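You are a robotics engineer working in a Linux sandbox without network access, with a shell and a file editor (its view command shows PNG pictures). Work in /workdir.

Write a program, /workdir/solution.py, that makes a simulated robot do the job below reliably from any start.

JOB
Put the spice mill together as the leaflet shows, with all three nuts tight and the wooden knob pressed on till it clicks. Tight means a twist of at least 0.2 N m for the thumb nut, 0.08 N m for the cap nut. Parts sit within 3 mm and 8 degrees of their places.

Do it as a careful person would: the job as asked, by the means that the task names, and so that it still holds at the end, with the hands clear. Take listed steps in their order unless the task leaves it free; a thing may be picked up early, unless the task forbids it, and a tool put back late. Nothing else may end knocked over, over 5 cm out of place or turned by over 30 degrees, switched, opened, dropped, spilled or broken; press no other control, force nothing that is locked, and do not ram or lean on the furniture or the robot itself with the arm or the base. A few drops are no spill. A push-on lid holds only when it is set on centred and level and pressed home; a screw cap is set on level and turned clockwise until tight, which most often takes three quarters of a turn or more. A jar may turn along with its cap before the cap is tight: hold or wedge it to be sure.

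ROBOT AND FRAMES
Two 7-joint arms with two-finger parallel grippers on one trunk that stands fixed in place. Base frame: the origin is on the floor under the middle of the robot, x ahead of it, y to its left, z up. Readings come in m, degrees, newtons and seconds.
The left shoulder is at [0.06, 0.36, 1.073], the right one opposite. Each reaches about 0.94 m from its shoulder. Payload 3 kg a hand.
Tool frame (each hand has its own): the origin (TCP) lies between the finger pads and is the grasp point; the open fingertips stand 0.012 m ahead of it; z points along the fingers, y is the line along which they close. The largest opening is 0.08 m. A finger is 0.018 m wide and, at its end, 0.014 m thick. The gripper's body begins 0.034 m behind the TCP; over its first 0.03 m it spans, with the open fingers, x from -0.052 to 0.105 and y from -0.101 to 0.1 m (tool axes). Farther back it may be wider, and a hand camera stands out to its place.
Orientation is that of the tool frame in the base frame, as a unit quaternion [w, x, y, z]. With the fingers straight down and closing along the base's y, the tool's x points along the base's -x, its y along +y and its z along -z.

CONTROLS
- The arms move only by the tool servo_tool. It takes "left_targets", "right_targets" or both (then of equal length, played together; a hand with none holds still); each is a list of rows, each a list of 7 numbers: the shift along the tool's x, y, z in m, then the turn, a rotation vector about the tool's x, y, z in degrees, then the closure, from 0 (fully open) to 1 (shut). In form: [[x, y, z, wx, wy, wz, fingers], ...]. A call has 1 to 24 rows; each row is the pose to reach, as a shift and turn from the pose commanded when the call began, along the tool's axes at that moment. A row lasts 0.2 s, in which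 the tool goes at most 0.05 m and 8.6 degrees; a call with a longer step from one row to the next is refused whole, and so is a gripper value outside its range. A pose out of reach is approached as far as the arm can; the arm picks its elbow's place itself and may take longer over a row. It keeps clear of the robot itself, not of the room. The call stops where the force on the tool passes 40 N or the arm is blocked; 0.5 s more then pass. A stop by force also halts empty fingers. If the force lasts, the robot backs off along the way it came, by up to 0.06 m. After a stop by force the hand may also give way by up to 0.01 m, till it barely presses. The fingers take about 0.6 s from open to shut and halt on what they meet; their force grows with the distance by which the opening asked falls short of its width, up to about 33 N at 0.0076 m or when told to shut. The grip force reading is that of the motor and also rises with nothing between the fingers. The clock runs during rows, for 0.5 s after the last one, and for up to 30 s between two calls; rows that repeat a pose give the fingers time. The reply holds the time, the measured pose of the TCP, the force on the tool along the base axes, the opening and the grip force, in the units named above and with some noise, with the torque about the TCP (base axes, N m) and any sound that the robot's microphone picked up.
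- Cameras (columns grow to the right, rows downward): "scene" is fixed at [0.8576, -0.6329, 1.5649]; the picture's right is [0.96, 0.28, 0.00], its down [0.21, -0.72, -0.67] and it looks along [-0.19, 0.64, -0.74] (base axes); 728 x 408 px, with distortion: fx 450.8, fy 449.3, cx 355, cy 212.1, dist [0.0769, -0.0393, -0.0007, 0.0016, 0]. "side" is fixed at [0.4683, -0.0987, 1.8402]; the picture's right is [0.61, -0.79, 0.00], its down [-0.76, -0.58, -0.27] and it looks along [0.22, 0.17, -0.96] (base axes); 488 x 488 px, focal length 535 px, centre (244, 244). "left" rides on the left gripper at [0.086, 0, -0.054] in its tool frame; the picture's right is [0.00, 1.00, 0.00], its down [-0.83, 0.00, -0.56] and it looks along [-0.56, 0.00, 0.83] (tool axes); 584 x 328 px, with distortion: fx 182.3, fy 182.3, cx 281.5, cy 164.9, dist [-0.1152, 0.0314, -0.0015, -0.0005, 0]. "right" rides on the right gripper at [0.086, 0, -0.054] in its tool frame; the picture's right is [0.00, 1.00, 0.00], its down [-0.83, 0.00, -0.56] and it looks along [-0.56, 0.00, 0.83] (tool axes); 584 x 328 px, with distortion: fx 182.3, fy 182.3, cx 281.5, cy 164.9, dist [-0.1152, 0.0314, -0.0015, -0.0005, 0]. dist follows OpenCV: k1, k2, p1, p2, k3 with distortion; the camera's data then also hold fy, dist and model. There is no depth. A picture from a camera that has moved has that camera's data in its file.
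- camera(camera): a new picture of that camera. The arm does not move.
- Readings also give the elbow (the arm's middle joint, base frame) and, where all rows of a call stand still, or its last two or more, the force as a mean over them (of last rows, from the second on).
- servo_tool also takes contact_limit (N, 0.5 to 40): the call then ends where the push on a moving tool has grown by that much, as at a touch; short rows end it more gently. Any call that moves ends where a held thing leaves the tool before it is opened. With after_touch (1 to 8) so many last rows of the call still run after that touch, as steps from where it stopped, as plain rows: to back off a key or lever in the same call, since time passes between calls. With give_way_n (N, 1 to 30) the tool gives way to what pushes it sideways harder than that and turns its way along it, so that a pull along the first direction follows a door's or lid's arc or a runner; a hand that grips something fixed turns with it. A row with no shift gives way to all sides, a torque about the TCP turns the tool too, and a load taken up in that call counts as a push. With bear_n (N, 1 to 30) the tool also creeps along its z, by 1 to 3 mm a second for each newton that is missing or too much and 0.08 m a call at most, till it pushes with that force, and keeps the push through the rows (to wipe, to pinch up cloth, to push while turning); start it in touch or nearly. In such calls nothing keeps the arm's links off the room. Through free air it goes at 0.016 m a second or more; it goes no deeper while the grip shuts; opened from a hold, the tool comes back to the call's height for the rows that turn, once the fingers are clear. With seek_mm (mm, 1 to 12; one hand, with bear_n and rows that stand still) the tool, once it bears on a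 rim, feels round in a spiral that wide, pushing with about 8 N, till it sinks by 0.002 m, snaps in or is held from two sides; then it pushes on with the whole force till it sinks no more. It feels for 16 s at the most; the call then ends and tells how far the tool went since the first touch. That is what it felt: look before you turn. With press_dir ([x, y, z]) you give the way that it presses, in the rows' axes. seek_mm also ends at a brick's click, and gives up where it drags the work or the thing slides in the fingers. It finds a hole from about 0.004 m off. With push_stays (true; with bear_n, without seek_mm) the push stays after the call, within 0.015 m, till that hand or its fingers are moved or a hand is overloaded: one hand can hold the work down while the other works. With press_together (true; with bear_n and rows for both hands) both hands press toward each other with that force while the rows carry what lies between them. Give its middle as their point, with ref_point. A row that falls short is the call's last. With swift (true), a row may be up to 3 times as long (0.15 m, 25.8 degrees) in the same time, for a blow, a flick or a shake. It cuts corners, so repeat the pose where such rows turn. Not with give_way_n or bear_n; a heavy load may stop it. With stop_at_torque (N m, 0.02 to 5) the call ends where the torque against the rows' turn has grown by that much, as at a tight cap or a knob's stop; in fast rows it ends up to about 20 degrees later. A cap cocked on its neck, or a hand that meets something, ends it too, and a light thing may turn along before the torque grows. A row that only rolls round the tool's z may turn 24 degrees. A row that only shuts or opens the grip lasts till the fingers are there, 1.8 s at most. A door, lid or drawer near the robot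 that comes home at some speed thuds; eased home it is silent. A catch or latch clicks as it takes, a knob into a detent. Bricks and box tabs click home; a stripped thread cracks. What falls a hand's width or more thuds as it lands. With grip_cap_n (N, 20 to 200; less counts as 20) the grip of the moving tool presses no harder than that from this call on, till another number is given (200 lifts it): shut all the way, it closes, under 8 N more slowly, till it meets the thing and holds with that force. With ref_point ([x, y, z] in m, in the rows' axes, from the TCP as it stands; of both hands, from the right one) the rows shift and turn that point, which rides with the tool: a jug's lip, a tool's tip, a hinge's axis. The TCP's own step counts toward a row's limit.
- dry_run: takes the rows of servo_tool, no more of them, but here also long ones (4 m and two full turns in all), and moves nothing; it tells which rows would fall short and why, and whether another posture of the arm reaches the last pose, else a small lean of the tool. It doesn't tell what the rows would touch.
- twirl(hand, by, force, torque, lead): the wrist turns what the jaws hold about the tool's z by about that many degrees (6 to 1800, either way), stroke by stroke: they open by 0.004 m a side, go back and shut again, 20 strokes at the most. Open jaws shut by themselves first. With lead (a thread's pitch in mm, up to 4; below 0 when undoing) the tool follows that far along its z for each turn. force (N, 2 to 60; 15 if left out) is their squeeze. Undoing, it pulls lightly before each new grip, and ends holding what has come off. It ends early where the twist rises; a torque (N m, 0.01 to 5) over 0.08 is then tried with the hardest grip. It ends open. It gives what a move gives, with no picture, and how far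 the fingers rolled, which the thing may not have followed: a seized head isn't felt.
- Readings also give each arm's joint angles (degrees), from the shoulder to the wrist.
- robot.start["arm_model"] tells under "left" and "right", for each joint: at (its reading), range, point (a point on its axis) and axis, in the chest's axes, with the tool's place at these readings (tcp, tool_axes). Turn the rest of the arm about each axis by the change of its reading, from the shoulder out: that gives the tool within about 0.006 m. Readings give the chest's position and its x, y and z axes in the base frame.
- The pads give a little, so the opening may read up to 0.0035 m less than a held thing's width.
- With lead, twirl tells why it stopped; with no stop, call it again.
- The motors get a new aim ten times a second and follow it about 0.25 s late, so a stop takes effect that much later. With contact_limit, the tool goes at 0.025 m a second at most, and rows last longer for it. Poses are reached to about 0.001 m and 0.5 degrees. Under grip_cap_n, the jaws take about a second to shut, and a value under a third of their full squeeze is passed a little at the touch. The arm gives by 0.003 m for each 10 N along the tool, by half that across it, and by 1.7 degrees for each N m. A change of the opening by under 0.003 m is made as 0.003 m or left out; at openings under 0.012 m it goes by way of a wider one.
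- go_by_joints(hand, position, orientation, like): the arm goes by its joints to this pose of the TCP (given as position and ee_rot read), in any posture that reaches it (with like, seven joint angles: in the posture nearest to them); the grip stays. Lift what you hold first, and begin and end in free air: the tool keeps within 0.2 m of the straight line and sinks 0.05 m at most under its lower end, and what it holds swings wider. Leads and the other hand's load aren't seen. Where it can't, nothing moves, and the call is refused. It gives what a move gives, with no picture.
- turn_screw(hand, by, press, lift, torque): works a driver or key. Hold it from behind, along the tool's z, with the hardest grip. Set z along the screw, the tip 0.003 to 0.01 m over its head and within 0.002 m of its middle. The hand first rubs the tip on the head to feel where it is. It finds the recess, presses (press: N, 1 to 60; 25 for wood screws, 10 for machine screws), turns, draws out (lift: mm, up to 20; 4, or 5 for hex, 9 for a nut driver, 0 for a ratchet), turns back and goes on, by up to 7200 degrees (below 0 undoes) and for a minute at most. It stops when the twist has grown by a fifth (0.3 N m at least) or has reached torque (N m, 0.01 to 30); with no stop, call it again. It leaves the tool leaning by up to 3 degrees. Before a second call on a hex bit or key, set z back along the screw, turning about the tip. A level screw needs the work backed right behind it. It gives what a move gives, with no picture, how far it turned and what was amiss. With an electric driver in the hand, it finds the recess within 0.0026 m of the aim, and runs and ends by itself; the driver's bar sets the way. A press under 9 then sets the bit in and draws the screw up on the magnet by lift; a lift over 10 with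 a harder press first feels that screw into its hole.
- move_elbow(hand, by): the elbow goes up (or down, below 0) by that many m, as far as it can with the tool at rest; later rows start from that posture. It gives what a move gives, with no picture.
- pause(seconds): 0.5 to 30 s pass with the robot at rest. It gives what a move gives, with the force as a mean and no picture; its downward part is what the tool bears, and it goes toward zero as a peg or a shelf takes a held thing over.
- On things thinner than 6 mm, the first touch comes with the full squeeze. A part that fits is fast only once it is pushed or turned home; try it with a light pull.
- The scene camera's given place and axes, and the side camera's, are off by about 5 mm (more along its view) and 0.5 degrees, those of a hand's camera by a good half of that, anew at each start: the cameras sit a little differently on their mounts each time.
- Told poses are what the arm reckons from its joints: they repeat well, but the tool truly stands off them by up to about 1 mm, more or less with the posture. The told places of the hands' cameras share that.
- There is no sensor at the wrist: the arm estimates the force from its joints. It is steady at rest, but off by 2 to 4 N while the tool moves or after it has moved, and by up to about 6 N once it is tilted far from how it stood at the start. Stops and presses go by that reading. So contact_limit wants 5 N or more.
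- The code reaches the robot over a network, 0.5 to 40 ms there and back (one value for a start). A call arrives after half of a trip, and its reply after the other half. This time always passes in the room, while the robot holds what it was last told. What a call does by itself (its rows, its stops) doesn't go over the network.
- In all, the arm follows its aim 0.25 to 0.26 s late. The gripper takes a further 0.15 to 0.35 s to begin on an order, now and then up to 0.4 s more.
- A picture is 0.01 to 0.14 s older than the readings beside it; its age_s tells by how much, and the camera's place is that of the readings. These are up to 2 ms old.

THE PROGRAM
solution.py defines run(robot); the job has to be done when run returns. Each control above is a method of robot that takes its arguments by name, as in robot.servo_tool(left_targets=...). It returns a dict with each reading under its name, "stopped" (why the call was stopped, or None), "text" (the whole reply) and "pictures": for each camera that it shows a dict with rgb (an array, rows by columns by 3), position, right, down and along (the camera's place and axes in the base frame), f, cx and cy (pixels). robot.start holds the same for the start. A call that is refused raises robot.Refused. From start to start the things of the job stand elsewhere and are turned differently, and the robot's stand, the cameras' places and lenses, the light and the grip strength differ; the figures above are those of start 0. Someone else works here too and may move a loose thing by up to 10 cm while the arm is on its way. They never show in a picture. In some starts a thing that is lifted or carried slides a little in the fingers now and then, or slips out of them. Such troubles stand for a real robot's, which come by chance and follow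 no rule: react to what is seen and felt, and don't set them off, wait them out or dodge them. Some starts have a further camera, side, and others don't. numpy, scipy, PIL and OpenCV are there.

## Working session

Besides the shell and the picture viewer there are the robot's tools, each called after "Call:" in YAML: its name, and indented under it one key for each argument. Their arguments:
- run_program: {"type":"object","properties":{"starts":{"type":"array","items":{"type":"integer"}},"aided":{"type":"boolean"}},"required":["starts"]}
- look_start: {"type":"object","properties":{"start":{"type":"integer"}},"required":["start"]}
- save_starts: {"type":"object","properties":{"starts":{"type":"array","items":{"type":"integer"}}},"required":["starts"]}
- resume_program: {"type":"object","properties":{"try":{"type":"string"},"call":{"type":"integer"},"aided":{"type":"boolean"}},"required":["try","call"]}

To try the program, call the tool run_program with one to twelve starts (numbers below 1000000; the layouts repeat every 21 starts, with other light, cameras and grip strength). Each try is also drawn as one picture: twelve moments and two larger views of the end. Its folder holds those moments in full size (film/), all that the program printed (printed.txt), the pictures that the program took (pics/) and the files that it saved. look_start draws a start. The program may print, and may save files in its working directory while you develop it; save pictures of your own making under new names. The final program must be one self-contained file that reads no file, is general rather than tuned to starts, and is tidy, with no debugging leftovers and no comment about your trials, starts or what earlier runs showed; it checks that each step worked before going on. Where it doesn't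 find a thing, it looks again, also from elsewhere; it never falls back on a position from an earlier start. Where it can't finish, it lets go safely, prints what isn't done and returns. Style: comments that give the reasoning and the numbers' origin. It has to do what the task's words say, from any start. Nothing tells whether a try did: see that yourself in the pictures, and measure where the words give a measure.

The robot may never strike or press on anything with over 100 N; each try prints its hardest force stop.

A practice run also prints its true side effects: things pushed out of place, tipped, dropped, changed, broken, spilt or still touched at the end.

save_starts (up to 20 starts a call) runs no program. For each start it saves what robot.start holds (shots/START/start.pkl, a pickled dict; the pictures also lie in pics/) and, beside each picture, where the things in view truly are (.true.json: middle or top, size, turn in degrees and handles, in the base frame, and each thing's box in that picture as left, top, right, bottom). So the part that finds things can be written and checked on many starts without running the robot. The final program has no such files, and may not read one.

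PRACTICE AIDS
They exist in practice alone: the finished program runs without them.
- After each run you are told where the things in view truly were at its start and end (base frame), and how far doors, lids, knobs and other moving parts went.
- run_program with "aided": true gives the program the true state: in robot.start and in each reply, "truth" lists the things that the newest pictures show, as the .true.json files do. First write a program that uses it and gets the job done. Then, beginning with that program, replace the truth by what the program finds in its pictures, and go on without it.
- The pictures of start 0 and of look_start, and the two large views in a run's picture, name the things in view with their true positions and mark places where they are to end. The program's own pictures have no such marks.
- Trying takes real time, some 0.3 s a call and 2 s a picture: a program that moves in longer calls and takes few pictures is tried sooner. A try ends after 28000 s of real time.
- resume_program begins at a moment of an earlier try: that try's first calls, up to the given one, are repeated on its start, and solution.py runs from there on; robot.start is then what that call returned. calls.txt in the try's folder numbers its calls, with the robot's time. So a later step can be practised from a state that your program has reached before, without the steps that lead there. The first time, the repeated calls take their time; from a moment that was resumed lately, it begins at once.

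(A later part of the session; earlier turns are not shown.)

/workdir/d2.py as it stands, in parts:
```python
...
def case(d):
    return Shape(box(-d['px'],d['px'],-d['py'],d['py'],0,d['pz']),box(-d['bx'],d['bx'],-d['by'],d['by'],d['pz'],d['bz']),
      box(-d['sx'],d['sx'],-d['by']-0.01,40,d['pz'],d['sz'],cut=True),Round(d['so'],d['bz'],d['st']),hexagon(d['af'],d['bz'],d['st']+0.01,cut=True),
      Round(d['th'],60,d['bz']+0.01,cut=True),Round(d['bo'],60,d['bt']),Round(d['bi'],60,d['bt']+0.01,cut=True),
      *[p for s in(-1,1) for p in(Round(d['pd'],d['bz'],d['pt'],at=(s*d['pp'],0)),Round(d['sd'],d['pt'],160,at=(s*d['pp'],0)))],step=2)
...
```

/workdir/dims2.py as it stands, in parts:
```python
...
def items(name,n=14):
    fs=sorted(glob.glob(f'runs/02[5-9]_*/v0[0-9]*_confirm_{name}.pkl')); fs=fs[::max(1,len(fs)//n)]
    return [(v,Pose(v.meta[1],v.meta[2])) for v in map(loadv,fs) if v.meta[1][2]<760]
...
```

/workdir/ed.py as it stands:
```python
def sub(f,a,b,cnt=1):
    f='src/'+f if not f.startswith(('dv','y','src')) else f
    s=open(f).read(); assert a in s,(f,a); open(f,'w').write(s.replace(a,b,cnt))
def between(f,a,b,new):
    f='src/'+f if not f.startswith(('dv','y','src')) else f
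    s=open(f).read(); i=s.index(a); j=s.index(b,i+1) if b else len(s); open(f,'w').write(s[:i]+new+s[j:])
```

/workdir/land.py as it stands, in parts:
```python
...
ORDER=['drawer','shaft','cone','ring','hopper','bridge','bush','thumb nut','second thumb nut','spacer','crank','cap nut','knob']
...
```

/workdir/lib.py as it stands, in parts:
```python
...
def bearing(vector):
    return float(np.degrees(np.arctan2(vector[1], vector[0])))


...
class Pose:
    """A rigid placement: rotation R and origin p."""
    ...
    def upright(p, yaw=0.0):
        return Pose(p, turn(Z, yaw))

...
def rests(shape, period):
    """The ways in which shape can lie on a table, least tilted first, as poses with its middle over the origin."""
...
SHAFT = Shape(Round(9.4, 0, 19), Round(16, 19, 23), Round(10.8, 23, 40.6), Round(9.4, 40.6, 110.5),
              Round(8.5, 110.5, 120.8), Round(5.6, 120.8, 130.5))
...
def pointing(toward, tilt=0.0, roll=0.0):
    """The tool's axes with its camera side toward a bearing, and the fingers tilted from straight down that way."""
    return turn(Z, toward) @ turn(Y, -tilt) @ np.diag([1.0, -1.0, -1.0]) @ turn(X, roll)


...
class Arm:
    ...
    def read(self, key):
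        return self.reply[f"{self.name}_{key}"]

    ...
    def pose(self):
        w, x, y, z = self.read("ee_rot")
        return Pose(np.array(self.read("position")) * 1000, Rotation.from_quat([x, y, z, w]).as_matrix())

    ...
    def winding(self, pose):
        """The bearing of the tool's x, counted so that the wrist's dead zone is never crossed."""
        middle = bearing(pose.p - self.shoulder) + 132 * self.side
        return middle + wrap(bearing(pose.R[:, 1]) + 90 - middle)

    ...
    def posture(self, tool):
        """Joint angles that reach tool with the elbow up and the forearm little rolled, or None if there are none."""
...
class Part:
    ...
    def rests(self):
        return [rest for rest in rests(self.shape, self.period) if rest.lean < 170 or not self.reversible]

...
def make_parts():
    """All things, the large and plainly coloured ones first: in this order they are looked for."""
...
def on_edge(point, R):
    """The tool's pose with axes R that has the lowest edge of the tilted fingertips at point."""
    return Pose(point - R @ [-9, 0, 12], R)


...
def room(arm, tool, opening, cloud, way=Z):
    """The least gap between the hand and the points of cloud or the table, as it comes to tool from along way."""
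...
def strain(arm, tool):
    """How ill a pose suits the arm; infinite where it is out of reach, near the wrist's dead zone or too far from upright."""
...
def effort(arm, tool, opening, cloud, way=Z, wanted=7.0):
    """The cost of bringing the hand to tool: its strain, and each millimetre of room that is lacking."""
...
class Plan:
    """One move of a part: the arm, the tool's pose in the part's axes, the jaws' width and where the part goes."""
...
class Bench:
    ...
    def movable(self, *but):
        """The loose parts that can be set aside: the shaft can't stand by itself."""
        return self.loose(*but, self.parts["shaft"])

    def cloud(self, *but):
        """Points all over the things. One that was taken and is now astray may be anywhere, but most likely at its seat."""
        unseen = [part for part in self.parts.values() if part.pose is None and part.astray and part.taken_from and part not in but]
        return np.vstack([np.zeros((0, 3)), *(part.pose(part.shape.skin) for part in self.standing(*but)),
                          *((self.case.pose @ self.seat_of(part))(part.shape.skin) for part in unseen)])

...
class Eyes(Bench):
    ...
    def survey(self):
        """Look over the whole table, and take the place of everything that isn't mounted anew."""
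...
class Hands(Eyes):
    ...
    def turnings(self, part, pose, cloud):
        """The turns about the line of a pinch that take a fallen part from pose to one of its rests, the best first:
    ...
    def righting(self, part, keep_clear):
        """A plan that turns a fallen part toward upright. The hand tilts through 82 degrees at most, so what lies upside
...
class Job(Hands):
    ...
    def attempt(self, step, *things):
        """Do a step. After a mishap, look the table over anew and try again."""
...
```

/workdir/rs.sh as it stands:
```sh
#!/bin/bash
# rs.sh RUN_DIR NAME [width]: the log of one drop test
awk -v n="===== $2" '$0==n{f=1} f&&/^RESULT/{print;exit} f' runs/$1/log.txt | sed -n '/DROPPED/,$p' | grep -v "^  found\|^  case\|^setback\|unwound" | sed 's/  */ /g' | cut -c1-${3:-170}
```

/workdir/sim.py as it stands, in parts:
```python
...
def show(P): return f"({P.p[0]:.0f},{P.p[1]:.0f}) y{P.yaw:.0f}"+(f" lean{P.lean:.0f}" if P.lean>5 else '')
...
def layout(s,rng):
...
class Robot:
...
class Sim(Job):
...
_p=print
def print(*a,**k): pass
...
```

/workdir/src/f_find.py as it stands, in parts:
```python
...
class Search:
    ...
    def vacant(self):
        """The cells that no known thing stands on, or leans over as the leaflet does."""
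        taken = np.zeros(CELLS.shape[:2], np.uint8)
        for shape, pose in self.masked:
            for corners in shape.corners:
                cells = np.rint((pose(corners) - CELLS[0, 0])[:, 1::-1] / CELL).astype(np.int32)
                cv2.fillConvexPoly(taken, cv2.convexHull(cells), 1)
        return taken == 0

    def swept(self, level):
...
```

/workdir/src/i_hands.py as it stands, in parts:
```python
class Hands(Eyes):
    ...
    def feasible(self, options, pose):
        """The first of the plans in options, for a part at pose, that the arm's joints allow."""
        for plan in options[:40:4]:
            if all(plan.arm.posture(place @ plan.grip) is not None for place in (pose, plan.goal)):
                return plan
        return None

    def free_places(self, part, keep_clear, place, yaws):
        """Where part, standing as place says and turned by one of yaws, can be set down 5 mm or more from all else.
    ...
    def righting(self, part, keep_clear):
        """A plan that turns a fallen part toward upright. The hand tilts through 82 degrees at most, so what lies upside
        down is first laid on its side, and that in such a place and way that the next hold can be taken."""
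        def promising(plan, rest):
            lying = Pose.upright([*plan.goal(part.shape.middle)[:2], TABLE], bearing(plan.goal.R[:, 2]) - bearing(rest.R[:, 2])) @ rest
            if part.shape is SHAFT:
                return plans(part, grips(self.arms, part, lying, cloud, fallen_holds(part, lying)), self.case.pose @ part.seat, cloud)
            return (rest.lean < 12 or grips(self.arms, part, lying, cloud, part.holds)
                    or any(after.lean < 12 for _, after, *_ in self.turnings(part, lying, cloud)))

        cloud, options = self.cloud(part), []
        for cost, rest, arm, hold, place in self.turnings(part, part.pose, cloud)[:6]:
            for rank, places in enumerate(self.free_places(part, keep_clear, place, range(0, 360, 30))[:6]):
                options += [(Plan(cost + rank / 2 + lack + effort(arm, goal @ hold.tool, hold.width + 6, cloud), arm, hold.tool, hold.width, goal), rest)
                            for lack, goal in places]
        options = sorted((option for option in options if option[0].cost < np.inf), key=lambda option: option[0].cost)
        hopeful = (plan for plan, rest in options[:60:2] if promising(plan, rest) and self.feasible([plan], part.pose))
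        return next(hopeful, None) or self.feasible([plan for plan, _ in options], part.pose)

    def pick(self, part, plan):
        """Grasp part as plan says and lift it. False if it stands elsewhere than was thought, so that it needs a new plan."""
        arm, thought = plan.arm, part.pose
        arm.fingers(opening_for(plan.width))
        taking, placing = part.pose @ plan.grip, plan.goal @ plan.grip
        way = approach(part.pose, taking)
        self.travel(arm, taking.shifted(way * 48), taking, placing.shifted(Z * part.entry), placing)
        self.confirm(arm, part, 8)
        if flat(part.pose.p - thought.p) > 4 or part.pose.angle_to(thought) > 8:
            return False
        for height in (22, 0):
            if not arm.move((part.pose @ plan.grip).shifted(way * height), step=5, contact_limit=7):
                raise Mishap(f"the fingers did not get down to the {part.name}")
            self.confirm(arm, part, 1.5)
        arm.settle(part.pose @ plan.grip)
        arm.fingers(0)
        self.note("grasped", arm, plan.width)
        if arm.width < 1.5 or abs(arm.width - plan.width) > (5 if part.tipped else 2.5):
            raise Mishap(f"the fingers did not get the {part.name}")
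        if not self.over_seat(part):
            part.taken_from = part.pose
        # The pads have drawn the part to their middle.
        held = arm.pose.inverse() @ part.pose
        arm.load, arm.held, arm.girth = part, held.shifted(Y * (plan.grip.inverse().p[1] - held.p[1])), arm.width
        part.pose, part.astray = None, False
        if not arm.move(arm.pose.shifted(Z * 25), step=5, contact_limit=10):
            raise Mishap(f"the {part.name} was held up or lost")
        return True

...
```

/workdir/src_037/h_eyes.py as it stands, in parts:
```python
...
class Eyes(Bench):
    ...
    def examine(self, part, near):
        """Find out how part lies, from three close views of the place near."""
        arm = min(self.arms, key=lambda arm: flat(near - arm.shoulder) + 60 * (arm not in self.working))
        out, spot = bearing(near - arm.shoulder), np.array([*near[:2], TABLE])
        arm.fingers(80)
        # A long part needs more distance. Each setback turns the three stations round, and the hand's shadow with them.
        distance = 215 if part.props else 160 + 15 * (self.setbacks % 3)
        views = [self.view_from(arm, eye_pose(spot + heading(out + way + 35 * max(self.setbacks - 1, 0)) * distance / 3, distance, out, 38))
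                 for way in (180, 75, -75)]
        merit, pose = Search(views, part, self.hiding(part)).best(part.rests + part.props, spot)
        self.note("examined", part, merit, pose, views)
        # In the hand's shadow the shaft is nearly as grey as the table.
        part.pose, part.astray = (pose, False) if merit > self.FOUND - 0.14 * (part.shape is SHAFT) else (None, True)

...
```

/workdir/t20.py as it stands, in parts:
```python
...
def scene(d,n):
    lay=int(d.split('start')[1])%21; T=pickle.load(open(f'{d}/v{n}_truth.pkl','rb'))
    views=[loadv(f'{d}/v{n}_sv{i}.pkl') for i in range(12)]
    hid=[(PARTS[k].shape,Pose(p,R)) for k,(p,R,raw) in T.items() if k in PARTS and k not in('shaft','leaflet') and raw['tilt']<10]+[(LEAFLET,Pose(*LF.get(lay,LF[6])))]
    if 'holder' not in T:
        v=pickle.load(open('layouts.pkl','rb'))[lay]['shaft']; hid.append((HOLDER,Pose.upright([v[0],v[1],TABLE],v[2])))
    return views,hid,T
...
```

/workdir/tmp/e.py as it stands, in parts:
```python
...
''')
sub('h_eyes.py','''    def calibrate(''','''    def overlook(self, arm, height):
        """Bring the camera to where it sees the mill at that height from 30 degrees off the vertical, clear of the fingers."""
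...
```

```bash
cd /workdir && cat t17.py | head -40; python3 t17.py 2>&1 | tail -70 | cut -c1-200
```

```text
import glob,re,sys
n=0
for d in sorted(glob.glob('runs/03*')):
    try: L=open(d+'/log.txt').read().splitlines()
    except: continue
    picks=0; g='t=0 p=[0]'
    for i,l in enumerate(L):
        if 'grasped' in l: g=l; picks+=1
        if l.startswith('MISHAP') and ('w=0.0' in l or 'left the tool' in l):
            t0=float(re.search(r't=(\d+)',g)[1]); m=re.search(r't=(\d+) p=\[([^\]]*)\]',l)
            tr=[x for x in L[i+1:i+4] if 'truth' in x]; sv=next((x for x in L[i+1:i+12] if 'survey' in x),'')
            print(d[5:],'pick',picks,'dt',float(m[1])-t0,'from',re.sub(r'\s+',' ',re.search(r'p=\[([^\]]*)\]',g)[1]),'at',re.sub(r'\s+',' ',m[2]),'|',re.sub(r'\s+',' ',tr[0][10:]) if tr else '',sv[sv.find('{'):])
036_start114 pick 15 dt 9.0 from 842.3 398.3 779.2 at 780.1 400.5 852.4 | hopper [803. 341. 740.] tilt 0 | in case [-256.1 103.5 0. ] 25 {'shaft': (916, 311, 735, 92), 'thumb nut': (775, -170, 734, 93
036_start114 pick 16 dt 1.0 from  826.5 -178. 756.9 at  826.4 -178.1 780.6 | bridge [ 826. -152. 740.] tilt 0 | in case [230.9 23.5 0. ] -13 {'shaft': (916, 311, 735, 92), 'thumb nut': (775, -170, 734
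036_start115 pick 1 dt 9.0 from 829.7 245. 847.6 at 782.1 268.4 965.  | shaft [897. 311. 735.] tilt 92 | in case [-214.2 188. -5. ] 123 {'shaft': (897, 311, 735, 92)}
036_start115 pick 2 dt 8.0 from  832.4 -175.9 756.4 at  840.8 -176. 889.8 | bridge [ 842. -159. 740.] tilt 0 | in case [231.4 28.7 0. ] -13 {'shaft': (897, 311, 735, 92)}
036_start115 pick 3 dt 8.0 from 702.2 -93. 767.5 at 678.2 -65.2 833.8 | bush [801. -81. 734.] tilt 87 | in case [146.2 6.3 -6. ] -11 {'shaft': (897, 311, 735, 92), 'bush': (801, -81, 734, 87)}
036_start116 pick 1 dt 9.0 from 645.4 175.3 770.4 at 683.9 175.9 900.2 | drawer [648.3 167.9 740. ] tilt 0 | in case [ -98.3 -151.7 0. ] 5 {}
036_start116 pick 3 dt 9.0 from 856.1 184.5 847.1 at  795. 159.5 1047.1 | shaft [699. 128. 733.] tilt 92 | in case [-70.8 -93.3 -7. ] 36 {'shaft': (699, 128, 733, 92)}
036_start116 pick 5 dt 8.0 from  763.9 -212.9 759.9 at  810.8 -216.4 832.1 | thumb nut [ 680. -141. 736.] tilt 93 | in case [195.6 -51.3 -4. ] -60 {'thumb nut': (680, -141, 736, 93)}
036_start116 pick 9 dt 9.0 from 764.9 249.2 766.1 at 813.4 221.7 842.1 | ring [673. 215. 740.] tilt 180 | in case [-149.7 -138.2 0. ] 18 {'ring': (673, 215, 740, 180)}
036_start116 pick 11 dt 10.0 from 642.5 -22.7 756.2 at 630.4 -19.7 896.3 | crank [ 649. -103.6 740. ] tilt 0 | in case [166.1 -89.9 0. ] 134 {'ring': (673, 215, 740, 180)}
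036_start116 pick 13 dt 10.0 from 643.7 338. 760.8 at 639.8 302.6 845.3 | cone [649. 426. 740.] tilt 0 | in case [-349.9 -209.1 0. ] 116 {'ring': (673, 215, 740, 180)}
038_start117 pick 1 dt 8.0 from 806.6 234.5 846.6 at 806.1 218.5 983.5 | shaft [795. 191. 733.] tilt 92 | in case [-88. 51.4 -7. ] -7 {'shaft': (795, 191, 733, 92)}
038_start117 pick 3 dt 8.0 from 606.3 -1.7 756.2 at 673. -57.9 842.6 | crank [636.1 -29.8 730. ] tilt 114 | in case [ 105.5 -142.7 -10. ] -32 {'shaft': (781, 200, 732, 92), 'crank': (636, -30, 730, 11
038_start117 pick 8 dt 10.0 from  825.3 -160.5 756.6 at  805.9 -125.2 851.4 | bridge [812. -48. 740.] tilt 180 | in case [156.9 26.5 0. ] -19 {'shaft': (781, 200, 732, 92), 'bridge': (812, -48, 740, 1
038_start118 pick 1 dt 8.0 from 833.4 250.3 846.8 at 868.7 222. 955.4 | shaft [846. 190. 732.] tilt 92 | in case [-142.5 -8.9 -8. ] 71 {'shaft': (846, 190, 732, 92)}
038_start118 pick 2 dt 8.0 from 664.9 389.1 765.5 at 614. 344.5 871.2 | ring [ 547. -210. -11.] tilt 90 | in case [ 351.1 -85.2 -751. ] -44 {'shaft': (846, 190, 732, 92), 'ring': (547, -210, -11, 90)}
038_start118 pick 3 dt 10.0 from  674.3 -230.7 772.7 at  735.4 -198.3 871.1 | knob [ 702. -203. 732.] tilt 79 | in case [272.1 48.4 -8. ] 3 {'shaft': (846, 190, 732, 92), 'ring': (547, -210, -11, 90),
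038_start118 pick 8 dt 10.0 from  794.1 -157.6 757.4 at  806.8 -130.3 922.7 | spacer [754. -47. 740.] tilt 180 | in case [110. 21.1 0. ] -111 {'shaft': (846, 190, 732, 92), 'ring': (547, -210, -11, 90
038_start119 pick 1 dt 9.0 from 784. 214.9 846.8 at 788.5 283.1 953.9 | shaft [751. 179. 732.] tilt 71 | in case [-130.7 4.9 -8. ] -147 {'shaft': (751, 179, 732, 71)}
038_start119 pick 3 dt 8.0 from  810.2 -323.6 758.4 at  796.7 -259.8 881.5 | thumb nut [ 798. -233. 740.] tilt 0 | in case [277.1 80.5 0. ] 1 {}
038_start119 pick 4 dt 3.0 from 773.1 295.8 761.  at 763.6 296.5 841.8 | cone [770. 289. 740.] tilt 0 | in case [-241.7 16.2 0. ] 31 {}
038_start119 pick 5 dt 1.0 from 771.7 295.1 760.5 at 771.6 294.7 785.2 | cone [771. 291. 740.] tilt 0 | in case [-243.8 17. 0. ] 33 {}
038_start119 pick 23 dt 2.0 from 595.1 317.8 778.8 at 594.9 317.7 834.1 | hopper [601. 324. 739.] tilt 3 | in case [-264.8 -154.9 -1. ] 154 {}
038_start119 pick 47 dt 9.0 from  932.3 -225.3 759.  at  864.2 -239.1 908.2 | cap nut [ 801. -204. 733.] tilt 144 | in case [247.9 81.5 -7. ] 92 {'cap nut': (801, -204, 733, 144)}
038_start120 pick 1 dt 9.0 from 841.3 246. 847.  at  807.9 251.7 1013.2 | shaft [902. 285. 731.] tilt 107 | in case [-78.8 231. -9. ] 12 {'shaft': (902, 285, 731, 107)}
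038_start120 pick 2 dt 9.0 from  763.3 -107. 766.7 at 764.6 -83. 852.6 | bush [ 765. -108. 734.] tilt 69 | in case [ 164.6 -106.7 -6. ] 2 {'shaft': (902, 285, 731, 107), 'bush': (765, -108, 734, 69)}
038_start120 pick 5 dt 9.0 from 581.8 29.1 756.7 at 618.8 25.2 911.6 | crank [666.4 14.9 740. ] tilt 0 | in case [ 7.3 -117. 0. ] -149 {'shaft': (902, 285, 731, 107)}
038_start120 pick 7 dt 10.0 from 923.7 330.5 779.3 at 825.1 343.9 888.3 | hopper [823. 347. 740.] tilt 0 | in case [-174.9 201.8 0. ] 17 {'shaft': (902, 285, 731, 107)}
038_start120 pick 9 dt 9.0 from  814.6 -141.3 756.2 at  780.2 -104.1 832.6 | bridge [801. -79. 740.] tilt 0 | in case [161.5 -60.6 0. ] -19 {'shaft': (902, 285, 731, 107)}
038_start121 pick 1 dt 11.0 from 849.9 224.6 847.3 at  886. 172.5 1039.4 | shaft [756. 209. 732.] tilt 92 | in case [-116.6 68.1 -8. ] -3 {'shaft': (756, 209, 732, 92)}
038_start121 pick 6 dt 9.0 from 879.3 356.8 779.3 at 855. 341. 876.9 | hopper [776. 293. 740.] tilt 0 | in case [-177.2 131.2 0. ] 8 {}
038_start121 pick 8 dt 9.0 from  713.7 -151.7 756.9 at  691.6 -134.2 928.4 | spacer [ 818. -189. 735.] tilt 90 | in case [261.3 -73.5 -5. ] -9 {'spacer': (818, -189, 735, 90)}
038_start121 pick 11 dt 9.0 from 591.2 -77.9 756.8 at 671.4 -47.1 895.5 | crank [ 632.4 -146.7 740. ] tilt 0 | in case [ 131.8 -213.1 0. ] 107 {'spacer': (765, -140, 740, 180)}
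038_start121 pick 14 dt 10.0 from  895.1 -271.9 759.6 at  787.5 -273.3 928.6 | cap nut [ 624. -172. 740.] tilt 0 | in case [ 149.5 -233. 0. ] 42 {'spacer': (765, -140, 740, 180)}
038_start122 pick 1 dt 9.0 from 829.4 224.1 847.8 at  797.2 186.8 1009.2 | shaft [871. 287. 732.] tilt 92 | in case [-221.9 26.1 -8. ] -152 {'shaft': (871, 287, 732, 92)}
038_start122 pick 4 dt 9.0 from  595.4 -186.1 772.4 at  658.7 -218.2 853.2 | knob [ 648. -205. 732.] tilt 79 | in case [309.4 -71.3 -8. ] 19 {'knob': (648, -205, 732, 79)}
038_start122 pick 7 dt 9.0 from 744.6 -97.6 767.  at  719.1 -121.1 888.2 | bush [ 737. -117. 734.] tilt 69 | in case [202.5 -6.2 -6. ] 117 {'bush': (737, -117, 734, 69)}
038_start122 pick 10 dt 10.0 from 748.3 398.8 766.  at 735. 423.1 833.4 | ring [709. 466. 729.] tilt 90 | in case [-356.4 -174.4 -11. ] -131 {'ring': (709, 466, 729, 90)}
038_start122 pick 13 dt 8.0 from  838.6 -150.4 756.9 at  759.1 -162.4 869.6 |  {}
038_start123 pick 3 dt 9.0 from 813.8 223.5 847.9 at  811.5 173.7 1041.5 | shaft [700. 243. 733.] tilt 92 | in case [-148.3 -104.9 -7. ] -81 {'shaft': (700, 243, 733, 92)}
038_start123 pick 6 dt 9.0 from 596.9 -45.4 756.9 at 603. -43. 923.8 | crank [620.7 -45.9 740. ] tilt 0 | in case [ 148.1 -148.3 0. ] -5 {}
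038_start123 pick 8 dt 9.0 from  778.5 -215. 758.5 at  770. -280.7 844.3 | cap nut [ 635. -224. 740.] tilt 0 | in case [ 323.1 -112.5 0. ] 28 {}
038_start123 pick 10 dt 4.0 from 723.3 388.7 766.3 at 723.1 389.1 900.1 | ring [724. 396. 740.] tilt 0 | in case [-303.1 -99.7 0. ] 33 {}
038_start123 pick 12 dt 10.0 from 896.1 381.5 779.  at 858. 425.7 944.5 | hopper [855. 381. 714.] tilt 75 | in case [-304.2 32.2 -26. ] 54 {'hopper': (855, 381, 714, 75)}
038_start124 pick 1 dt 9.0 from 829.9 223. 847.1 at  801.7 238. 1055.4 | shaft [945. 274. 733.] tilt 92 | in case [-70.8 251.9 -7. ] -3 {'shaft': (945, 274, 733, 92)}
038_start124 pick 2 dt 9.0 from 792.1 290.1 761.3 at 805.5 348.6 900.4 | cone [779. 503. 740.] tilt 180 | in case [-361.1 195. 0. ] 166 {'shaft': (945, 274, 733, 92), 'cone': (779, 503, 740, 180)}
038_start124 pick 3 dt 8.0 from  765.9 -265. 759.  at  716.9 -275.2 857.9 | thumb nut [ 713. -108. 740.] tilt 0 | in case [ 159.2 -132.2 0. ] -20 {'shaft': (945, 274, 733, 92), 'cone': (779, 503, 740,
038_start124 pick 7 dt 9.0 from  706. -281.9 758.4 at  715.9 -240.5 927.1 | cap nut [ 575. -195. 740.] tilt 0 | in case [ 176.9 -294.3 0. ] -45 {'shaft': (945, 274, 733, 92), 'cone': (779, 503, 740, 1
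038_start124 pick 9 dt 10.0 from  713.7 -107.5 759.1 at  661.3 -128.6 859.2 | thumb nut [556. -64. 740.] tilt 180 | in case [ 50.8 -254. 0. ] -62 {'shaft': (945, 274, 733, 92), 'cone': (779, 503, 740,
038_start125 pick 1 dt 8.0 from 775.2 253.8 847.3 at  745.3 205.2 1037.  | shaft [740. 186. 733.] tilt 92 | in case [-95.5 -51.4 -7. ] -180 {'shaft': (740, 186, 733, 92)}
038_start125 pick 6 dt 8.0 from 798.3 372.4 760.6 at 836.3 377.6 852.8 | cone [773. 449. 740.] tilt 180 | in case [-360.3 -64.5 0. ] -164 {'cone': (773, 449, 740, 180)}
038_start125 pick 11 dt 9.0 from 633.6 375.9 766.  at 697.9 343.2 876.6 | ring [593. 280. 740.] tilt 180 | in case [-162.6 -212.5 0. ] 142 {'ring': (593, 280, 740, 180)}
038_start125 pick 13 dt 9.0 from 618. 97.3 779.  at 693.7 124.9 920.1 |  {}
038_start125 pick 15 dt 8.0 from  785.6 -207.2 756.9 at  760.2 -171.8 829.2 |  {}
038_start126 pick 1 dt 7.0 from 624.9 229.9 769.4 at 649.6 229.3 844.7 | drawer [656. 233. 740.] tilt 0 | in case [-120.1 -137. 0. ] 10 {}
038_start126 pick 3 dt 10.0 from 778.3 237.1 846.9 at  728.8 261. 1011.2 | shaft [673. 242. 732.] tilt 92 | in case [-132.5 -122.2 -8. ] 12 {'shaft': (673, 242, 732, 92)}
038_start126 pick 6 dt 9.0 from  597.8 -161.9 773.2 at  656.4 -125.1 937.4 | knob [-176. -430. 0.] tilt 178 | in case [ 701.3 -812.9 -740. ] 71 {}
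038_start126 pick 7 dt 8.0 from 888.2 364.4 780.  at 842.9 336.7 849.5 | hopper [824. 295. 740.] tilt 0 | in case [-215.7 14.5 0. ] -27 {}
038_start126 pick 9 dt 9.0 from  715.8 -176.1 758.6 at  721.2 -224.1 857.  | thumb nut [ 668. -182. 737.] tilt 93 | in case [283.3 -39. -3. ] -45 {'thumb nut': (668, -182, 737, 93)}
038_start126 pick 12 dt 9.0 from 683.5 293.2 761.5 at 656. 277.1 840.9 | cone [577. 185. 740.] tilt 180 | in case [ -56.8 -204.3 0. ] 60 {'cone': (577, 185, 740, 180)}
038_start127 pick 4 dt 9.0 from 868. 247.1 846.3 at 843. 289.5 956.8 | shaft [800. 313. 733.] tilt 92 | in case [-241.6 23.4 -7. ] 95 {'shaft': (800, 313, 733, 92)}
038_start127 pick 7 dt 8.0 from 690.5 382.1 765.5 at 651.7 387.6 896.  | ring [659. 346. 740.] tilt 0 | in case [-267.1 -119.1 0. ] -19 {}
038_start127 pick 9 dt 9.0 from  818. -148.8 756.8 at  851.5 -120.2 929.5 | bridge [823. -58. 740.] tilt 7 | in case [127.7 65.8 0. ] 6 {'bridge': (823, -58, 740, 7)}
038_start127 pick 11 dt 9.0 from  792.1 -271.2 758.8 at  847.1 -235.9 934.  | cap nut [ 917. -627. -4.] tilt 90 | in case [ 691. 189.4 -744. ] -2 {'bridge': (822, -58, 740, 7), 'cap nut': (911, -706, 
038_start127 pick 12 dt 10.0 from 761.7 -92.2 757.1 at 766.5 -51.4 912.4 | spacer [889. -27. 740.] tilt 0 | in case [ 93.3 130.1 0. ] -46 {'bridge': (822, -58, 740, 7), 'cap nut': (911, -706, -6, 90)}
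038_start128 pick 1 dt 9.0 from 796.8 248.8 846.8 at  836.3 265.6 1016.3 | shaft [786. 269. 761.] tilt 90 | in case [-165.4 -78.4 21. ] -141 {'shaft': (786, 269, 761, 90)}
038_start128 pick 2 dt 9.0 from  615.2 -157.2 772.6 at  687.3 -190.8 863.4 | knob [ 664. -147. 734.] tilt 44 | in case [262. -5.7 -6. ] -99 {'shaft': (786, 269, 761, 90), 'knob': (664, -147, 734, 44)}
038_start128 pick 4 dt 8.0 from 758.2 324.6 761.  at 734.9 273.2 847.3 | cone [652. 317. 734.] tilt 98 | in case [-149.8 -219.9 -6. ] 29 {'shaft': (786, 269, 761, 90), 'cone': (652, 317, 734, 98), 'kn
038_start128 pick 9 dt 9.0 from 622.8 142.4 765.3 at 645.5 100.8 902.2 | ring [ 911. -238. -11.] tilt 90 | in case [ 235.5 256.2 -751. ] -90 {'shaft': (786, 269, 761, 90), 'ring': (911, -238, -11, 90)
038_start128 pick 10 dt 8.0 from 815.3 -58.1 766.  at 883.3 -66.4 871.4 | bush [850. -53. 740.] tilt 0 | in case [ 96. 120.3 0. ] 26 {'shaft': (786, 269, 761, 90), 'ring': (911, -238, -11, 90), 'knob'
```

```bash
cd /workdir && for x in "119 ring" "119 cap nut" "124 cone" "127 spacer"; do s=${x%% *}; n=${x#* }; echo "--- $x"; ./rs.sh 038_start$s "$n" 190 | grep -v "unwind" | head -22; done
```

```text
--- 119 ring
--- 119 cap nut
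DROPPED cap nut from [ 850. -226. 909.] -32
MISHAP Mishap('forced drop') ['t=1780 p=[ 864.2 -239.1 908.2] F=[-0.3 1.7 0.4] Mz=-0.09 w=0.0 g=28.6 ']
 truth cap nut [ 801. -204. 733.] tilt 144 | in case [247.9 81.5 -7. ] 92
#549 survey t=1814 cpu=250 {'cap nut': (801, -204, 733, 144)}
 #563 examined cap nut 0.62 [ 803.1 -197.1 753.1] yaw -108.3 lean 90.0[err [-1.2 -3.1 0.1] tilt 144]
plan cap nut at [ 803.1 -197.1 753.1] yaw -108.3 lean 90.0: None
plan cap nut at [ 803.1 -197.1 753.1] yaw -108.3 lean 90.0: None
plan second thumb nut at [ 797.6 -233.6 740. ] yaw 0.0 lean 0.0: right cost 4.4 tilt 15->15 wind -110->-10 goal [ 810. -320. 740.] yaw 100.0 lean 0.0 t=1837
 #570 confirm second thumb nut moved [1.2 2.3] 0.0 lean 0 q 0.95
 #571 confirm second thumb nut moved [-1.2 -1. ] 0.0 lean 0 q 0.83
 #572 confirm second thumb nut moved [0.5 0.8] 0.0 lean 0 q 0.87
 grasped t=1858 p=[ 797.6 -231.5 759. ] F=[ 0.2 -0.4 1.4] Mz=-0.18 w=25.7 g=36.6 26.8
plan cap nut at [ 803.1 -197.1 753.1] yaw -108.3 lean 90.0: None
plan cap nut at [ 803.1 -197.1 753.1] yaw -108.3 lean 90.0: right cost 32.4 tilt 20->10 wind -18->0 goal [ 735. -220.3 753.1] yaw -180.0 lean 90.0 t=1871
 #576 confirm cap nut moved [-1. -1.1] -8.1 lean 90 q 0.43
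MISHAP Mishap('the cap nut is not where it was') ['t=1877 p=[ 783.7 -201.8 801.9] F=[0. 0. 0.8] Mz=-0.16 w=36.6 g=0.1 ']
#578 survey t=1910 cpu=265 {'cap nut': (799, -203, 733, 144)}
 #593 examined cap nut 0.65 [ 807.1 -208.4 753.1] yaw 154.6 lean 90.0[err [-1.4 -0.9 0.1] tilt 144]
plan cap nut at [ 807.1 -208.4 753.1] yaw 154.6 lean 90.0: None
plan cap nut at [ 807.1 -208.4 753.1] yaw 154.6 lean 90.0: right cost 15.3 tilt 50->30 wind -25->-30 goal [ 736.5 -230.8 745.5] yaw 150.0 lean 10.0 t=1935
 #599 confirm cap nut moved [-0.6 -0.7] -3.3 lean 90 q 0.43
 #600 confirm cap nut moved [ 0.8 -1.5] -1.4 lean 90 q 0.35
--- 124 cone
DROPPED cone from [792. 290. 900.] -40
MISHAP Mishap('forced drop') ["t=413 p=[805.5 348.6 900.4] F=[-0.6 -1.3 0.8] Mz=0.04 w=0.0 g=21.4 {'hardest press of base, trunk or arm so far': '41 N'}"]
 truth cone [779. 503. 740.] tilt 180 | in case [-361.1 195. 0. ] 166
#107 survey t=455 cpu=106 {'shaft': (945, 274, 733, 92), 'cone': (779, 503, 740, 180)}
 #121 examined cone 0.46 [967.6 312.9 754.3] yaw 114.5 lean 100.0[err [ 1.935e+02 -2.008e+02 2.000e-01] tilt 180]
 #122 examined cone 0.43 [778.6 503.1 764. ] yaw -136.4 lean 180.0[err [-0.4 0.1 0. ] tilt 180]
 #127 examined cone 0.38 [ 600.7 -249.9 740. ] yaw 30.4 lean 0.0[err [-178.2 -752.9 0. ] tilt 180]
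 #132 inspect cone high -2.1 lean 0 q 0.30
MISHAP Mishap('not found: cone') ["t=526 p=[639.3 109.5 917.6] F=[1.9 1.1 0.9] Mz=-0.05 w=80.0 g=0.0 {'hardest press of base, trunk or arm so far': '41 N'}"]
#134 survey t=561 cpu=127 {'shaft': (945, 274, 733, 92), 'cone': (779, 503, 740, 180)}
 #148 examined cone 0.46 [983.1 294.3 754.3] yaw -63.3 lean 100.0[err [ 198.8 -198.1 0.2] tilt 180]
 #149 examined cone 0.51 [778.6 503.7 764. ] yaw -144.6 lean 180.0[err [-0.4 0.7 0. ] tilt 180]
 #150 examined cone 0.44 [967.4 313.1 754.3] yaw 114.2 lean 100.0[err [ 1.933e+02 -2.006e+02 2.000e-01] tilt 180]
 #153 inspect cone high -3.4 lean 0 q 0.38
MISHAP Mishap('not found: cone') ["t=612 p=[637.3 83.9 917. ] F=[1.7 1.8 2.5] Mz=0.08 w=79.9 g=0.1 {'hardest press of base, trunk or arm so far': '41 N'}"]
#157 survey t=652 cpu=154 {'shaft': (945, 274, 733, 92), 'cone': (779, 503, 740, 180)}
 #171 examined cone 0.29 [949.3 276. 754.3] yaw -65.5 lean 100.0[err [ 1.654e+02 -2.163e+02 2.000e-01] tilt 180]
 #172 examined cone 0.45 [778.5 504. 764. ] yaw -148.3 lean 180.0[err [-0.5 1. 0. ] tilt 180]
 #173 examined cone 0.31 [972.8 285.5 754.3] yaw -77.5 lean 100.0[err [ 1.912e+02 -2.059e+02 2.000e-01] tilt 180]
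 #176 inspect cone high -1.5 lean 0 q 0.40
MISHAP Mishap('the cone was not found') ["t=704 p=[644.4 53.1 919.1] F=[-0.6 1.9 -1.1] Mz=0.00 w=79.9 g=0.0 {'hardest press of base, trunk or arm so far': '41 N'}"]
RESULT cone:FAIL4
--- 127 spacer
DROPPED spacer from [762. -92. 913.] 45
MISHAP Mishap('forced drop') ['t=986 p=[766.5 -51.4 912.4] F=[ 2. -2.4 -3.3] Mz=0.21 w=0.0 g=22.1 ']
 truth spacer [889. -27. 740.] tilt 0 | in case [ 93.3 130.1 0. ] -46
#248 survey t=1020 cpu=173 {'bridge': (822, -58, 740, 7), 'cap nut': (911, -706, -6, 90)}
 #260 examined spacer 0.88 [889.1 -26. 740. ] yaw 0.0 lean 0.0[err [0.1 1. 0. ] tilt 0]
plan spacer at [889.1 -26. 740. ] yaw 0.0 lean 0.0: None
plan spacer at [889.1 -26. 740. ] yaw 0.0 lean 0.0: None
MISHAP Mishap('no hand can get at the spacer') ['t=1037 p=[829.5 -60.9 883.7] F=[ 0.8 -0.9 1.5] Mz=0.16 w=79.7 g=0.0 ']
#265 survey t=1078 cpu=181 {'bridge': (822, -58, 740, 7), 'cap nut': (911, -706, -6, 90)}
plan spacer at [889.4 -26.6 740. ] yaw 0.0 lean 0.0: None
plan spacer at [889.4 -26.6 740. ] yaw 0.0 lean 0.0: None
MISHAP Mishap('no hand can get at the spacer') ['t=1078 p=[780. 360.9 974.7] F=[ 0.9 -0.7 0.6] Mz=0.23 w=79.7 g=0.2 ']
#281 survey t=1118 cpu=185 {'bridge': (822, -58, 740, 7), 'cap nut': (911, -706, -6, 90)}
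plan spacer at [889.4 -26.9 740. ] yaw 0.0 lean 0.0: None
plan spacer at [889.4 -26.9 740. ] yaw 0.0 lean 0.0: None
MISHAP Mishap('no hand can get at the spacer') ['t=1118 p=[779.2 404.3 975.2] F=[1.7 0.6 0.5] Mz=0.14 w=79.7 g=0.0 ']
RESULT spacer:FAIL4
```

```bash
cd /workdir && sed -i "s#runs/03\*#runs/03[0-5]*#" t17.py && python3 t17.py 2>&1 | python3 -c "
import sys,re,collections
C=collections.Counter(); out=[]
for l in sys.stdin:
    m=re.search(r'dt (\S+) from (.*) at (.*) \| ([a-z ]+) \[(.*?)\] tilt (\d+)',l)
    if not m: C['?']+=1; continue
    z=float(m[3].split()[2]); a=[float(x) for x in m[2].split()]; b=[float(x) for x in m[5].split()]
    out.append((m[4],round(z-a[2]),round(((a[0]-b[0])**2+(a[1]-b[1])**2)**.5),int(m[6]),round(b[2])))
import itertools
out.sort()
for k,g in itertools.groupby(out,key=lambda o:o[0]): print(k,[o[1:] for o in g])
print(C)
"; ls -d runs/03[0-5]* | wc -l; sed -n '/===== ring/,/RESULT/p' runs/038_start119/log.txt | grep -E "^plan|MISHAP|drag|way|survey" | cut -c1-150 | head -14; sed -n '/===== cap nut/,/RESULT/p' runs/038_start119/log.txt | grep -E "MISHAP|drag|way|survey|exam" | cut -c1-150 | tail -9
```

```text
bridge [(25, 27, 0, 740), (108, 26, 0, 740), (125, 419, 2, 740)]
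bush [(25, 3, 0, 740), (25, 50, 179, 740), (56, 9, 17, 739)]
cone [(106, 6, 0, 740), (234, 8, 0, 744)]
crank [(54, 18, 0, 740), (112, 24, 0, 740), (125, 46, 0, 740)]
hopper [(118, 11, 0, 740), (219, 266, 145, 739)]
ring [(24, 9, 0, 740), (68, 4, 90, 740), (94, 84, 180, 740), (109, 42, 0, 740), (198, 15, 1, 740), (220, 120, 78, 738)]
shaft [(176, 102, 7, 823)]
thumb nut [(25, 6, 0, 740), (231, 42, 179, 740)]
Counter()
39
plan ring at [698.3 356.7 740. ] yaw 32.2 lean 0.0: None
plan ring at [698.3 356.7 740. ] yaw 32.2 lean 0.0: None
plan drawer at [621.  268.4 740. ] yaw -75.1 lean 0.0: right cost 0.6 tilt 45->45 wind 15->15 goal [602.2 212.6 740. ] yaw -75.1 lean 0.0 t=659
plan ring at [698.3 356.7 740. ] yaw 32.2 lean 0.0: None
plan ring at [698.3 356.7 740. ] yaw 32.2 lean 0.0: None
plan drawer at [602.1 212.5 740. ] yaw -75.4 lean 0.0: right cost 0.3 tilt 20->20 wind 15->35 goal [606.3 188.7 740. ] yaw -55.4 lean 0.0 t=693
plan ring at [698.3 356.7 740. ] yaw 32.2 lean 0.0: None
plan ring at [698.3 356.7 740. ] yaw 32.2 lean 0.0: None
  way ring left 0 0.43 0.43
  drag t=738 p=[712.4 361.2 775.8] F=[ 0.5 -1.2 11.3] Mz=0.13 w=0.0 g=28.7   ring [28.19 10.26  0.  ] [29.12  9.56 -0.5 ]
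plan ring at [725.  365.8 740. ] yaw 31.6 lean 0.0: None
plan ring at [725.  365.8 740. ] yaw 31.6 lean 0.0: None
  way ring left 0 0.41 0.41
plan cone at [793.9 385.9 740. ] yaw 180.0 lean 0.0: left cost 4.8 tilt 42->42 wind 65->5 goal [810. 310. 740.] yaw 120.0 lean 0.0 t=740
  #765 examined cap nut 0.78 [ 746.9 -227.   753.1] yaw 178.8 lean 90.0[err [1.4 0.2 0.1] tilt 89]
  #774 examined cap nut 0.79 [ 746.3 -230.6  753.1] yaw 177.3 lean 90.0[err [1.8 0.9 0.1] tilt 89]
  #783 examined cap nut 0.77 [ 747.2 -227.   753.1] yaw 179.6 lean 90.0[err [1.7 0.  0.1] tilt 89]
  #792 examined cap nut 0.77 [ 746.8 -229.1  753.1] yaw -174.4 lean 90.0[err [1.4 0.9 0.1] tilt 89]
  #801 examined cap nut 0.76 [ 746.4 -225.8  753.1] yaw -178.9 lean 90.0[err [1.9 0.  0.1] tilt 89]
  #810 examined cap nut 0.79 [ 748.4 -230.1  753.1] yaw 179.1 lean 90.0[err [1.9 0.  0.1] tilt 89]
  #819 examined cap nut 0.80 [ 746.4 -229.5  753.1] yaw -178.6 lean 90.0[err [ 0.9  0.2 -0.9] tilt 90]
  #828 examined cap nut 0.74 [ 746.4 -227.7  753.1] yaw -176.1 lean 90.0[err [ 0.9  0.6 -0.9] tilt 90]
MISHAP Mishap('the cap nut could not be taken') ['t=2912 p=[ 744.3 -232.7  803.6] F=[-0.1  0.6 -0.7] Mz=-0.32 w=79.9 g=0.0  ']
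```

```bash
cd /workdir && sed -n '/===== cap nut/,/RESULT/p' runs/038_start119/log.txt | grep -v "^  found\|^  case\|^setback\|unw\|: None" | sed 's/  */ /g' | cut -c1-170 | sed -n '18,52p'; python3 - <<'EOF'
exec(open('lib.py').read())
for n,p in make_parts().items():
    if p.holds: print(n,[round(r.lean) for r in p.rests])
EOF
```

```text
plan cap nut at [ 803.1 -197.1 753.1] yaw -108.3 lean 90.0: right cost 32.4 tilt 20->10 wind -18->0 goal [ 735. -220.3 753.1] yaw -180.0 lean 90.0 t=1871
 #576 confirm cap nut moved [-1. -1.1] -8.1 lean 90 q 0.43
MISHAP Mishap('the cap nut is not where it was') ['t=1877 p=[ 783.7 -201.8 801.9] F=[0. 0. 0.8] Mz=-0.16 w=36.6 g=0.1 ']
#578 survey t=1910 cpu=265 {'cap nut': (799, -203, 733, 144)}
 #593 examined cap nut 0.65 [ 807.1 -208.4 753.1] yaw 154.6 lean 90.0[err [-1.4 -0.9 0.1] tilt 144]
plan cap nut at [ 807.1 -208.4 753.1] yaw 154.6 lean 90.0: right cost 15.3 tilt 50->30 wind -25->-30 goal [ 736.5 -230.8 745.5] yaw 150.0 lean 10.0 t=1935
 #599 confirm cap nut moved [-0.6 -0.7] -3.3 lean 90 q 0.43
 #600 confirm cap nut moved [ 0.8 -1.5] -1.4 lean 90 q 0.35
 #601 confirm cap nut moved [-0.2 -0.7] -3.9 lean 90 q 0.32
 grasped t=1957 p=[ 797.2 -204.6 756. ] F=[ 0.6 0.5 -0.4] Mz=-0.21 w=29.0 g=37.2 26.2
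 #605 examined cap nut 0.77 [ 749.5 -241.2 753.1] yaw 118.9 lean 90.0[err [ 1.4 -0. 0.1] tilt 90]
plan cap nut at [ 749.5 -241.2 753.1] yaw 118.9 lean 90.0: right cost 32.3 tilt 0->0 wind -61->0 goal [ 744.7 -230. 753.1] yaw -180.0 lean 90.0 t=1985
 #610 confirm cap nut moved [-1. 2.6] -0.6 lean 90 q 0.88
 #611 confirm cap nut moved [ 0.1 -0.4] -0.3 lean 90 q 0.87
 #612 confirm cap nut moved [0.1 1. ] 2.5 lean 90 q 0.71
 grasped t=2006 p=[ 744.3 -231.3 757.4] F=[ 2.2 -0.4 -0.1] Mz=-0.19 w=26.1 g=36.9 26.2
 #614 examined cap nut 0.78 [ 747.9 -229. 753.1] yaw 177.5 lean 90.0[err [1.4 0.5 0.1] tilt 88]
plan cap nut at [ 747.9 -229. 753.1] yaw 177.5 lean 90.0: right cost 31.3 tilt 0->0 wind -2->0 goal [ 744.7 -230. 753.1] yaw 180.0 lean 90.0 t=2025
 #619 confirm cap nut moved [-2.3 0.5] 2.2 lean 90 q 0.92
 #620 confirm cap nut moved [ 0. -0.6] -2.9 lean 90 q 0.93
 #621 confirm cap nut moved [-0.5 0. ] -0.4 lean 90 q 0.77
 grasped t=2046 p=[ 737.6 -229.4 757.8] F=[ 0.1 -0.4 1.2] Mz=-0.03 w=25.7 g=37.5 26.2
 #623 examined cap nut 0.77 [ 747. -227.9 753.1] yaw 179.3 lean 90.0[err [1.5 1.2 0.1] tilt 90]
plan cap nut at [ 747. -227.9 753.1] yaw 179.3 lean 90.0: right cost 31.4 tilt 0->0 wind -1->0 goal [ 744.7 -230. 753.1] yaw -180.0 lean 90.0 t=2062
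 #628 confirm cap nut moved [-2.1 0.3] 3.6 lean 90 q 0.90
 #629 confirm cap nut moved [-0.1 -0.2] -0.8 lean 90 q 0.86
 #630 confirm cap nut moved [-0.5 -0.1] 1.5 lean 90 q 0.74
 grasped t=2084 p=[ 735.9 -228.5 757.1] F=[-1. 0.7 0.4] Mz=-0.10 w=25.7 g=36.9 26.2
 #632 examined cap nut 0.79 [ 750. -229.8 753.1] yaw 179.5 lean 90.0[err [1.5 0.3 0.1] tilt 90]
plan cap nut at [ 750. -229.8 753.1] yaw 179.5 lean 90.0: right cost 31.4 tilt 0->0 wind -0->0 goal [ 744.7 -230. 753.1] yaw -180.0 lean 90.0 t=2100
 #637 confirm cap nut moved [-2.5 0.6] 2.5 lean 90 q 0.89
 #638 confirm cap nut moved [-0.3 -0.1] -1.2 lean 90 q 0.91
 #639 confirm cap nut moved [ 0.5 -0.4] -1.0 lean 90 q 0.72
 grasped t=2120 p=[ 739.5 -229.8 756.9] F=[-0.5 -0.6 0.1] Mz=-0.17 w=25.7 g=37.0 26.2
 #641 examined cap nut 0.79 [ 745.9 -230.3 753.1] yaw 177.9 lean 90.0[err [1.4 1.1 0.1] tilt 90]
hopper [0, 74, 180]
shaft [92]
drawer [0, 90, 90, 90, 175]
bridge [0, 90]
crank [0, 90, 90, 170]
spacer [0, 90]
ring [0, 90]
bush [0, 68, 90, 180]
thumb nut [0, 90, 180]
second thumb nut [0, 90, 180]
knob [0, 81, 180]
cap nut [0, 90, 180]
cone [0, 100, 180]
```

```bash
cd /workdir && grep -m2 "forearm" runs/038_start124/log.txt | head -1 | cut -c1-520; grep -l "leant\|blocked" runs/03[0-8]*/log.txt | tr '\n' ' '; cat > t29.py <<'EOF'
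exec(open("land.py").read().rsplit("if __name__",1)[0])
rng=np.random.default_rng(0); log=[]; W=layout(14,rng); rb=Robot(W,log); job=Sim(rb); rb.job=job; job.rng=rng; job.verbose=0; job.tag='x'; job.shove=[]
part=job.parts['cap nut']; part.taken_from=W['cap nut']; W['thumb nut']=Pose([810,-320,740]); W['second thumb nut']=Pose([610,-320,740]); W['spacer']=Pose([820,-100,740]);W['knob']=Pose([610,-220,740])
W['cap nut']=Pose.upright([738,-229,740],178-0)@part.rests[1]
_p(show(W['cap nut']),W['cap nut'].R[:,2].round(2))
job.survey(); cloud=job.cloud(part)
for c,rest,arm,hold,place in job.turnings(part,part.pose,cloud)[:8]: _p(round(c,1),round(rest.lean),arm.name,round(180-(part.pose@hold.tool).lean),round(arm.winding(part.pose@hold.tool)),round(180-(place@hold.tool).lean),round(place.lean), arm.posture(part.pose@hold.tool) is not None)
p=job.righting(part,np.zeros((0,3))); _p(p.cost,show(p.goal))
EOF
python3 t29.py
```

```text
  !! left <genexpr><play<<genexpr><move<pick<pick t=222 p=[891.8 247.  786.1] F=[-2.8  0.6  0.2] Mz=0.00 w=25.7 g=0.1  the arm was blocked (forearm on something outside {'the left forearm leant on something, up to 41 N': '', 'hardest press of base, trunk or arm so far': '41 N'} [12.0, 72.3, -5.4, 49.8, -10.2, 41.6, -136.6]
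runs/038_start124/log.txt (748,-229) y178 lean90 [-1.    0.03  0.  ]
31.3 90 right 0 -2 0 90 True
31.6 90 right 15 -2 16 89 True
32.5 90 right 20 -2 20 90 True
33.0 90 right 20 -92 30 90 True
33.0 90 right 15 -92 24 90 True
33.1 90 right 35 -92 24 90 True
33.5 90 right 0 -92 40 90 True
34.2 90 right 20 -182 20 90 True
31.914209957322406 (730,-275) y-180 lean90
```

```bash
cd /workdir && cat > e_.py <<'EOF'
from ed import *
between('i_hands.py','        cloud, options = self.cloud(part), []\n        for cost, rest, arm','    def pick(','''        cloud, options = self.cloud(part), {}
        for cost, rest, arm, hold, place in self.turnings(part, part.pose, cloud)[:6]:
            for rank, places in enumerate(self.free_places(part, keep_clear, place, range(0, 360, 30))[:6]):
                for lack, goal in places:
                    plan = Plan(cost + rank / 2 + lack + effort(arm, goal @ hold.tool, hold.width + 6, cloud), arm, hold.tool, hold.width, goal)
                    outcome = rest, rank, round(bearing(goal.R[:, 2]) / 30) % 12
                    if plan.cost < (options[outcome].cost if outcome in options else np.inf):
                        options[outcome] = plan
        options = [(plan, rest) for (rest, *_), plan in sorted(options.items(), key=lambda option: option[1].cost)[:60]]
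        hopeful = (plan for plan, rest in options if promising(plan, rest) and self.feasible([plan], part.pose))
        return next(hopeful, None) or self.feasible([plan for plan, rest in options if rest.lean < part.pose.lean - 20], part.pose)

''')
sub('h_eyes.py','''        # In the hand's shadow the shaft is nearly as grey as the table.
        part.pose, part.astray = (pose, False) if merit > self.FOUND - 0.14 * (part.shape is SHAFT) else (None, True)''','''        # In the hand's shadow the shaft is nearly as grey as the table. The longer a part is missed, the less is asked.
        least = self.FOUND - (0.14 if part.shape is SHAFT else 0.04 * np.clip(self.setbacks - 1, 0, 3))
        part.pose, part.astray = (pose, False) if merit > least else (None, True)''')
sub('f_find.py','''        return taken == 0
''','''        if self.part.shape is SHAFT:  # the table's edges look like rods
            taken[:12] = taken[-12:] = taken[:, :12] = taken[:, -12:] = 1
        return taken == 0
''')
EOF
python3 e_.py && ./mk.sh && python3 t29.py | tail -1; grep -h "leaflet\|#248" runs/038_start127/log.txt | head -3; cat > t30.py <<'EOF'
exec(open("land.py").read().rsplit("if __name__",1)[0])
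rng=np.random.default_rng(0); log=[]; W=layout(1,rng); rb=Robot(W,log); job=Sim(rb); rb.job=job; job.rng=rng; job.verbose=0; job.tag='x'; job.shove=[]
part=job.parts['spacer']; part.taken_from=W['spacer']; W['spacer']=Pose([889,-27,740]); W['bridge']=Pose.upright([822,-58,740],-87)
_p(show(W['leaflet']),show(W['case']))
job.survey(); 
for n in ORDER[:9]:
    if n!='bridge': p=job.parts[n]; p.pose=W[n]=job.case.pose@p.seat; p.seated=True
fixed=job.cloud(part,*job.movable()); top=part.pose([-5,0,12])
for arm in job.arms:
  for tilt in (15,35,50,60):
    _p(arm.name,tilt,[(t,round(strain(arm,P)),round(room(arm,P,0,fixed),1)) for t in range(-180,180,20) for P in [on_edge(top,pointing(t,tilt))] if strain(arm,P)<np.inf])
try: job.attempt(job.mount,part)
except KeyboardInterrupt: pass
_p(' '.join(log)[:500])
EOF
python3 t30.py; ls runs/038_start124/pics | grep -n scene | head -5
```

```text
31.857586828797853 (758,-225) y-150 lean90
#248 survey t=1020 cpu=173 {'bridge': (822, -58, 740, 7), 'cap nut': (911, -706, -6, 90)}
(919,12) y-88 lean30 (764,73) y-93
left 15 []
left 35 []
left 50 []
left 60 []
right 15 []
right 35 []
right 50 [(0, 3, 0.0), (20, 5, 0.0), (40, 5, 0.0)]
right 60 [(0, 2, 0.0), (40, 6, 0.0)]
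(spacer>None) !no hand can get at the spacer (spacer>None) !no hand can get at the spacer (spacer>None) !no hand can get at the spacer
5:000_scene.json
6:000_scene.png
35:052_scene.json
36:052_scene.png
63:1005_scene.json
```

```bash
cd /workdir && cd runs/038_start124 && python3 - <<'EOF'
import re,glob,json,cv2,numpy as np
L=open('calls.txt').read().splitlines()
for l in L:
    if re.search(r'\b22[1-4]\.\d',l) and 'camera' in l: print(l[:100])
print([f for f in sorted(glob.glob('pics/*scene.png'))][:12])
EOF
```

```text
180 221.7 s camera
['pics/000_scene.png', 'pics/052_scene.png', 'pics/1005_scene.png', 'pics/133_scene.png', 'pics/184_scene.png', 'pics/254_scene.png', 'pics/323_scene.png', 'pics/378_scene.png', 'pics/428_scene.png', 'pics/521_scene.png', 'pics/611_scene.png', 'pics/686_scene.png']
```

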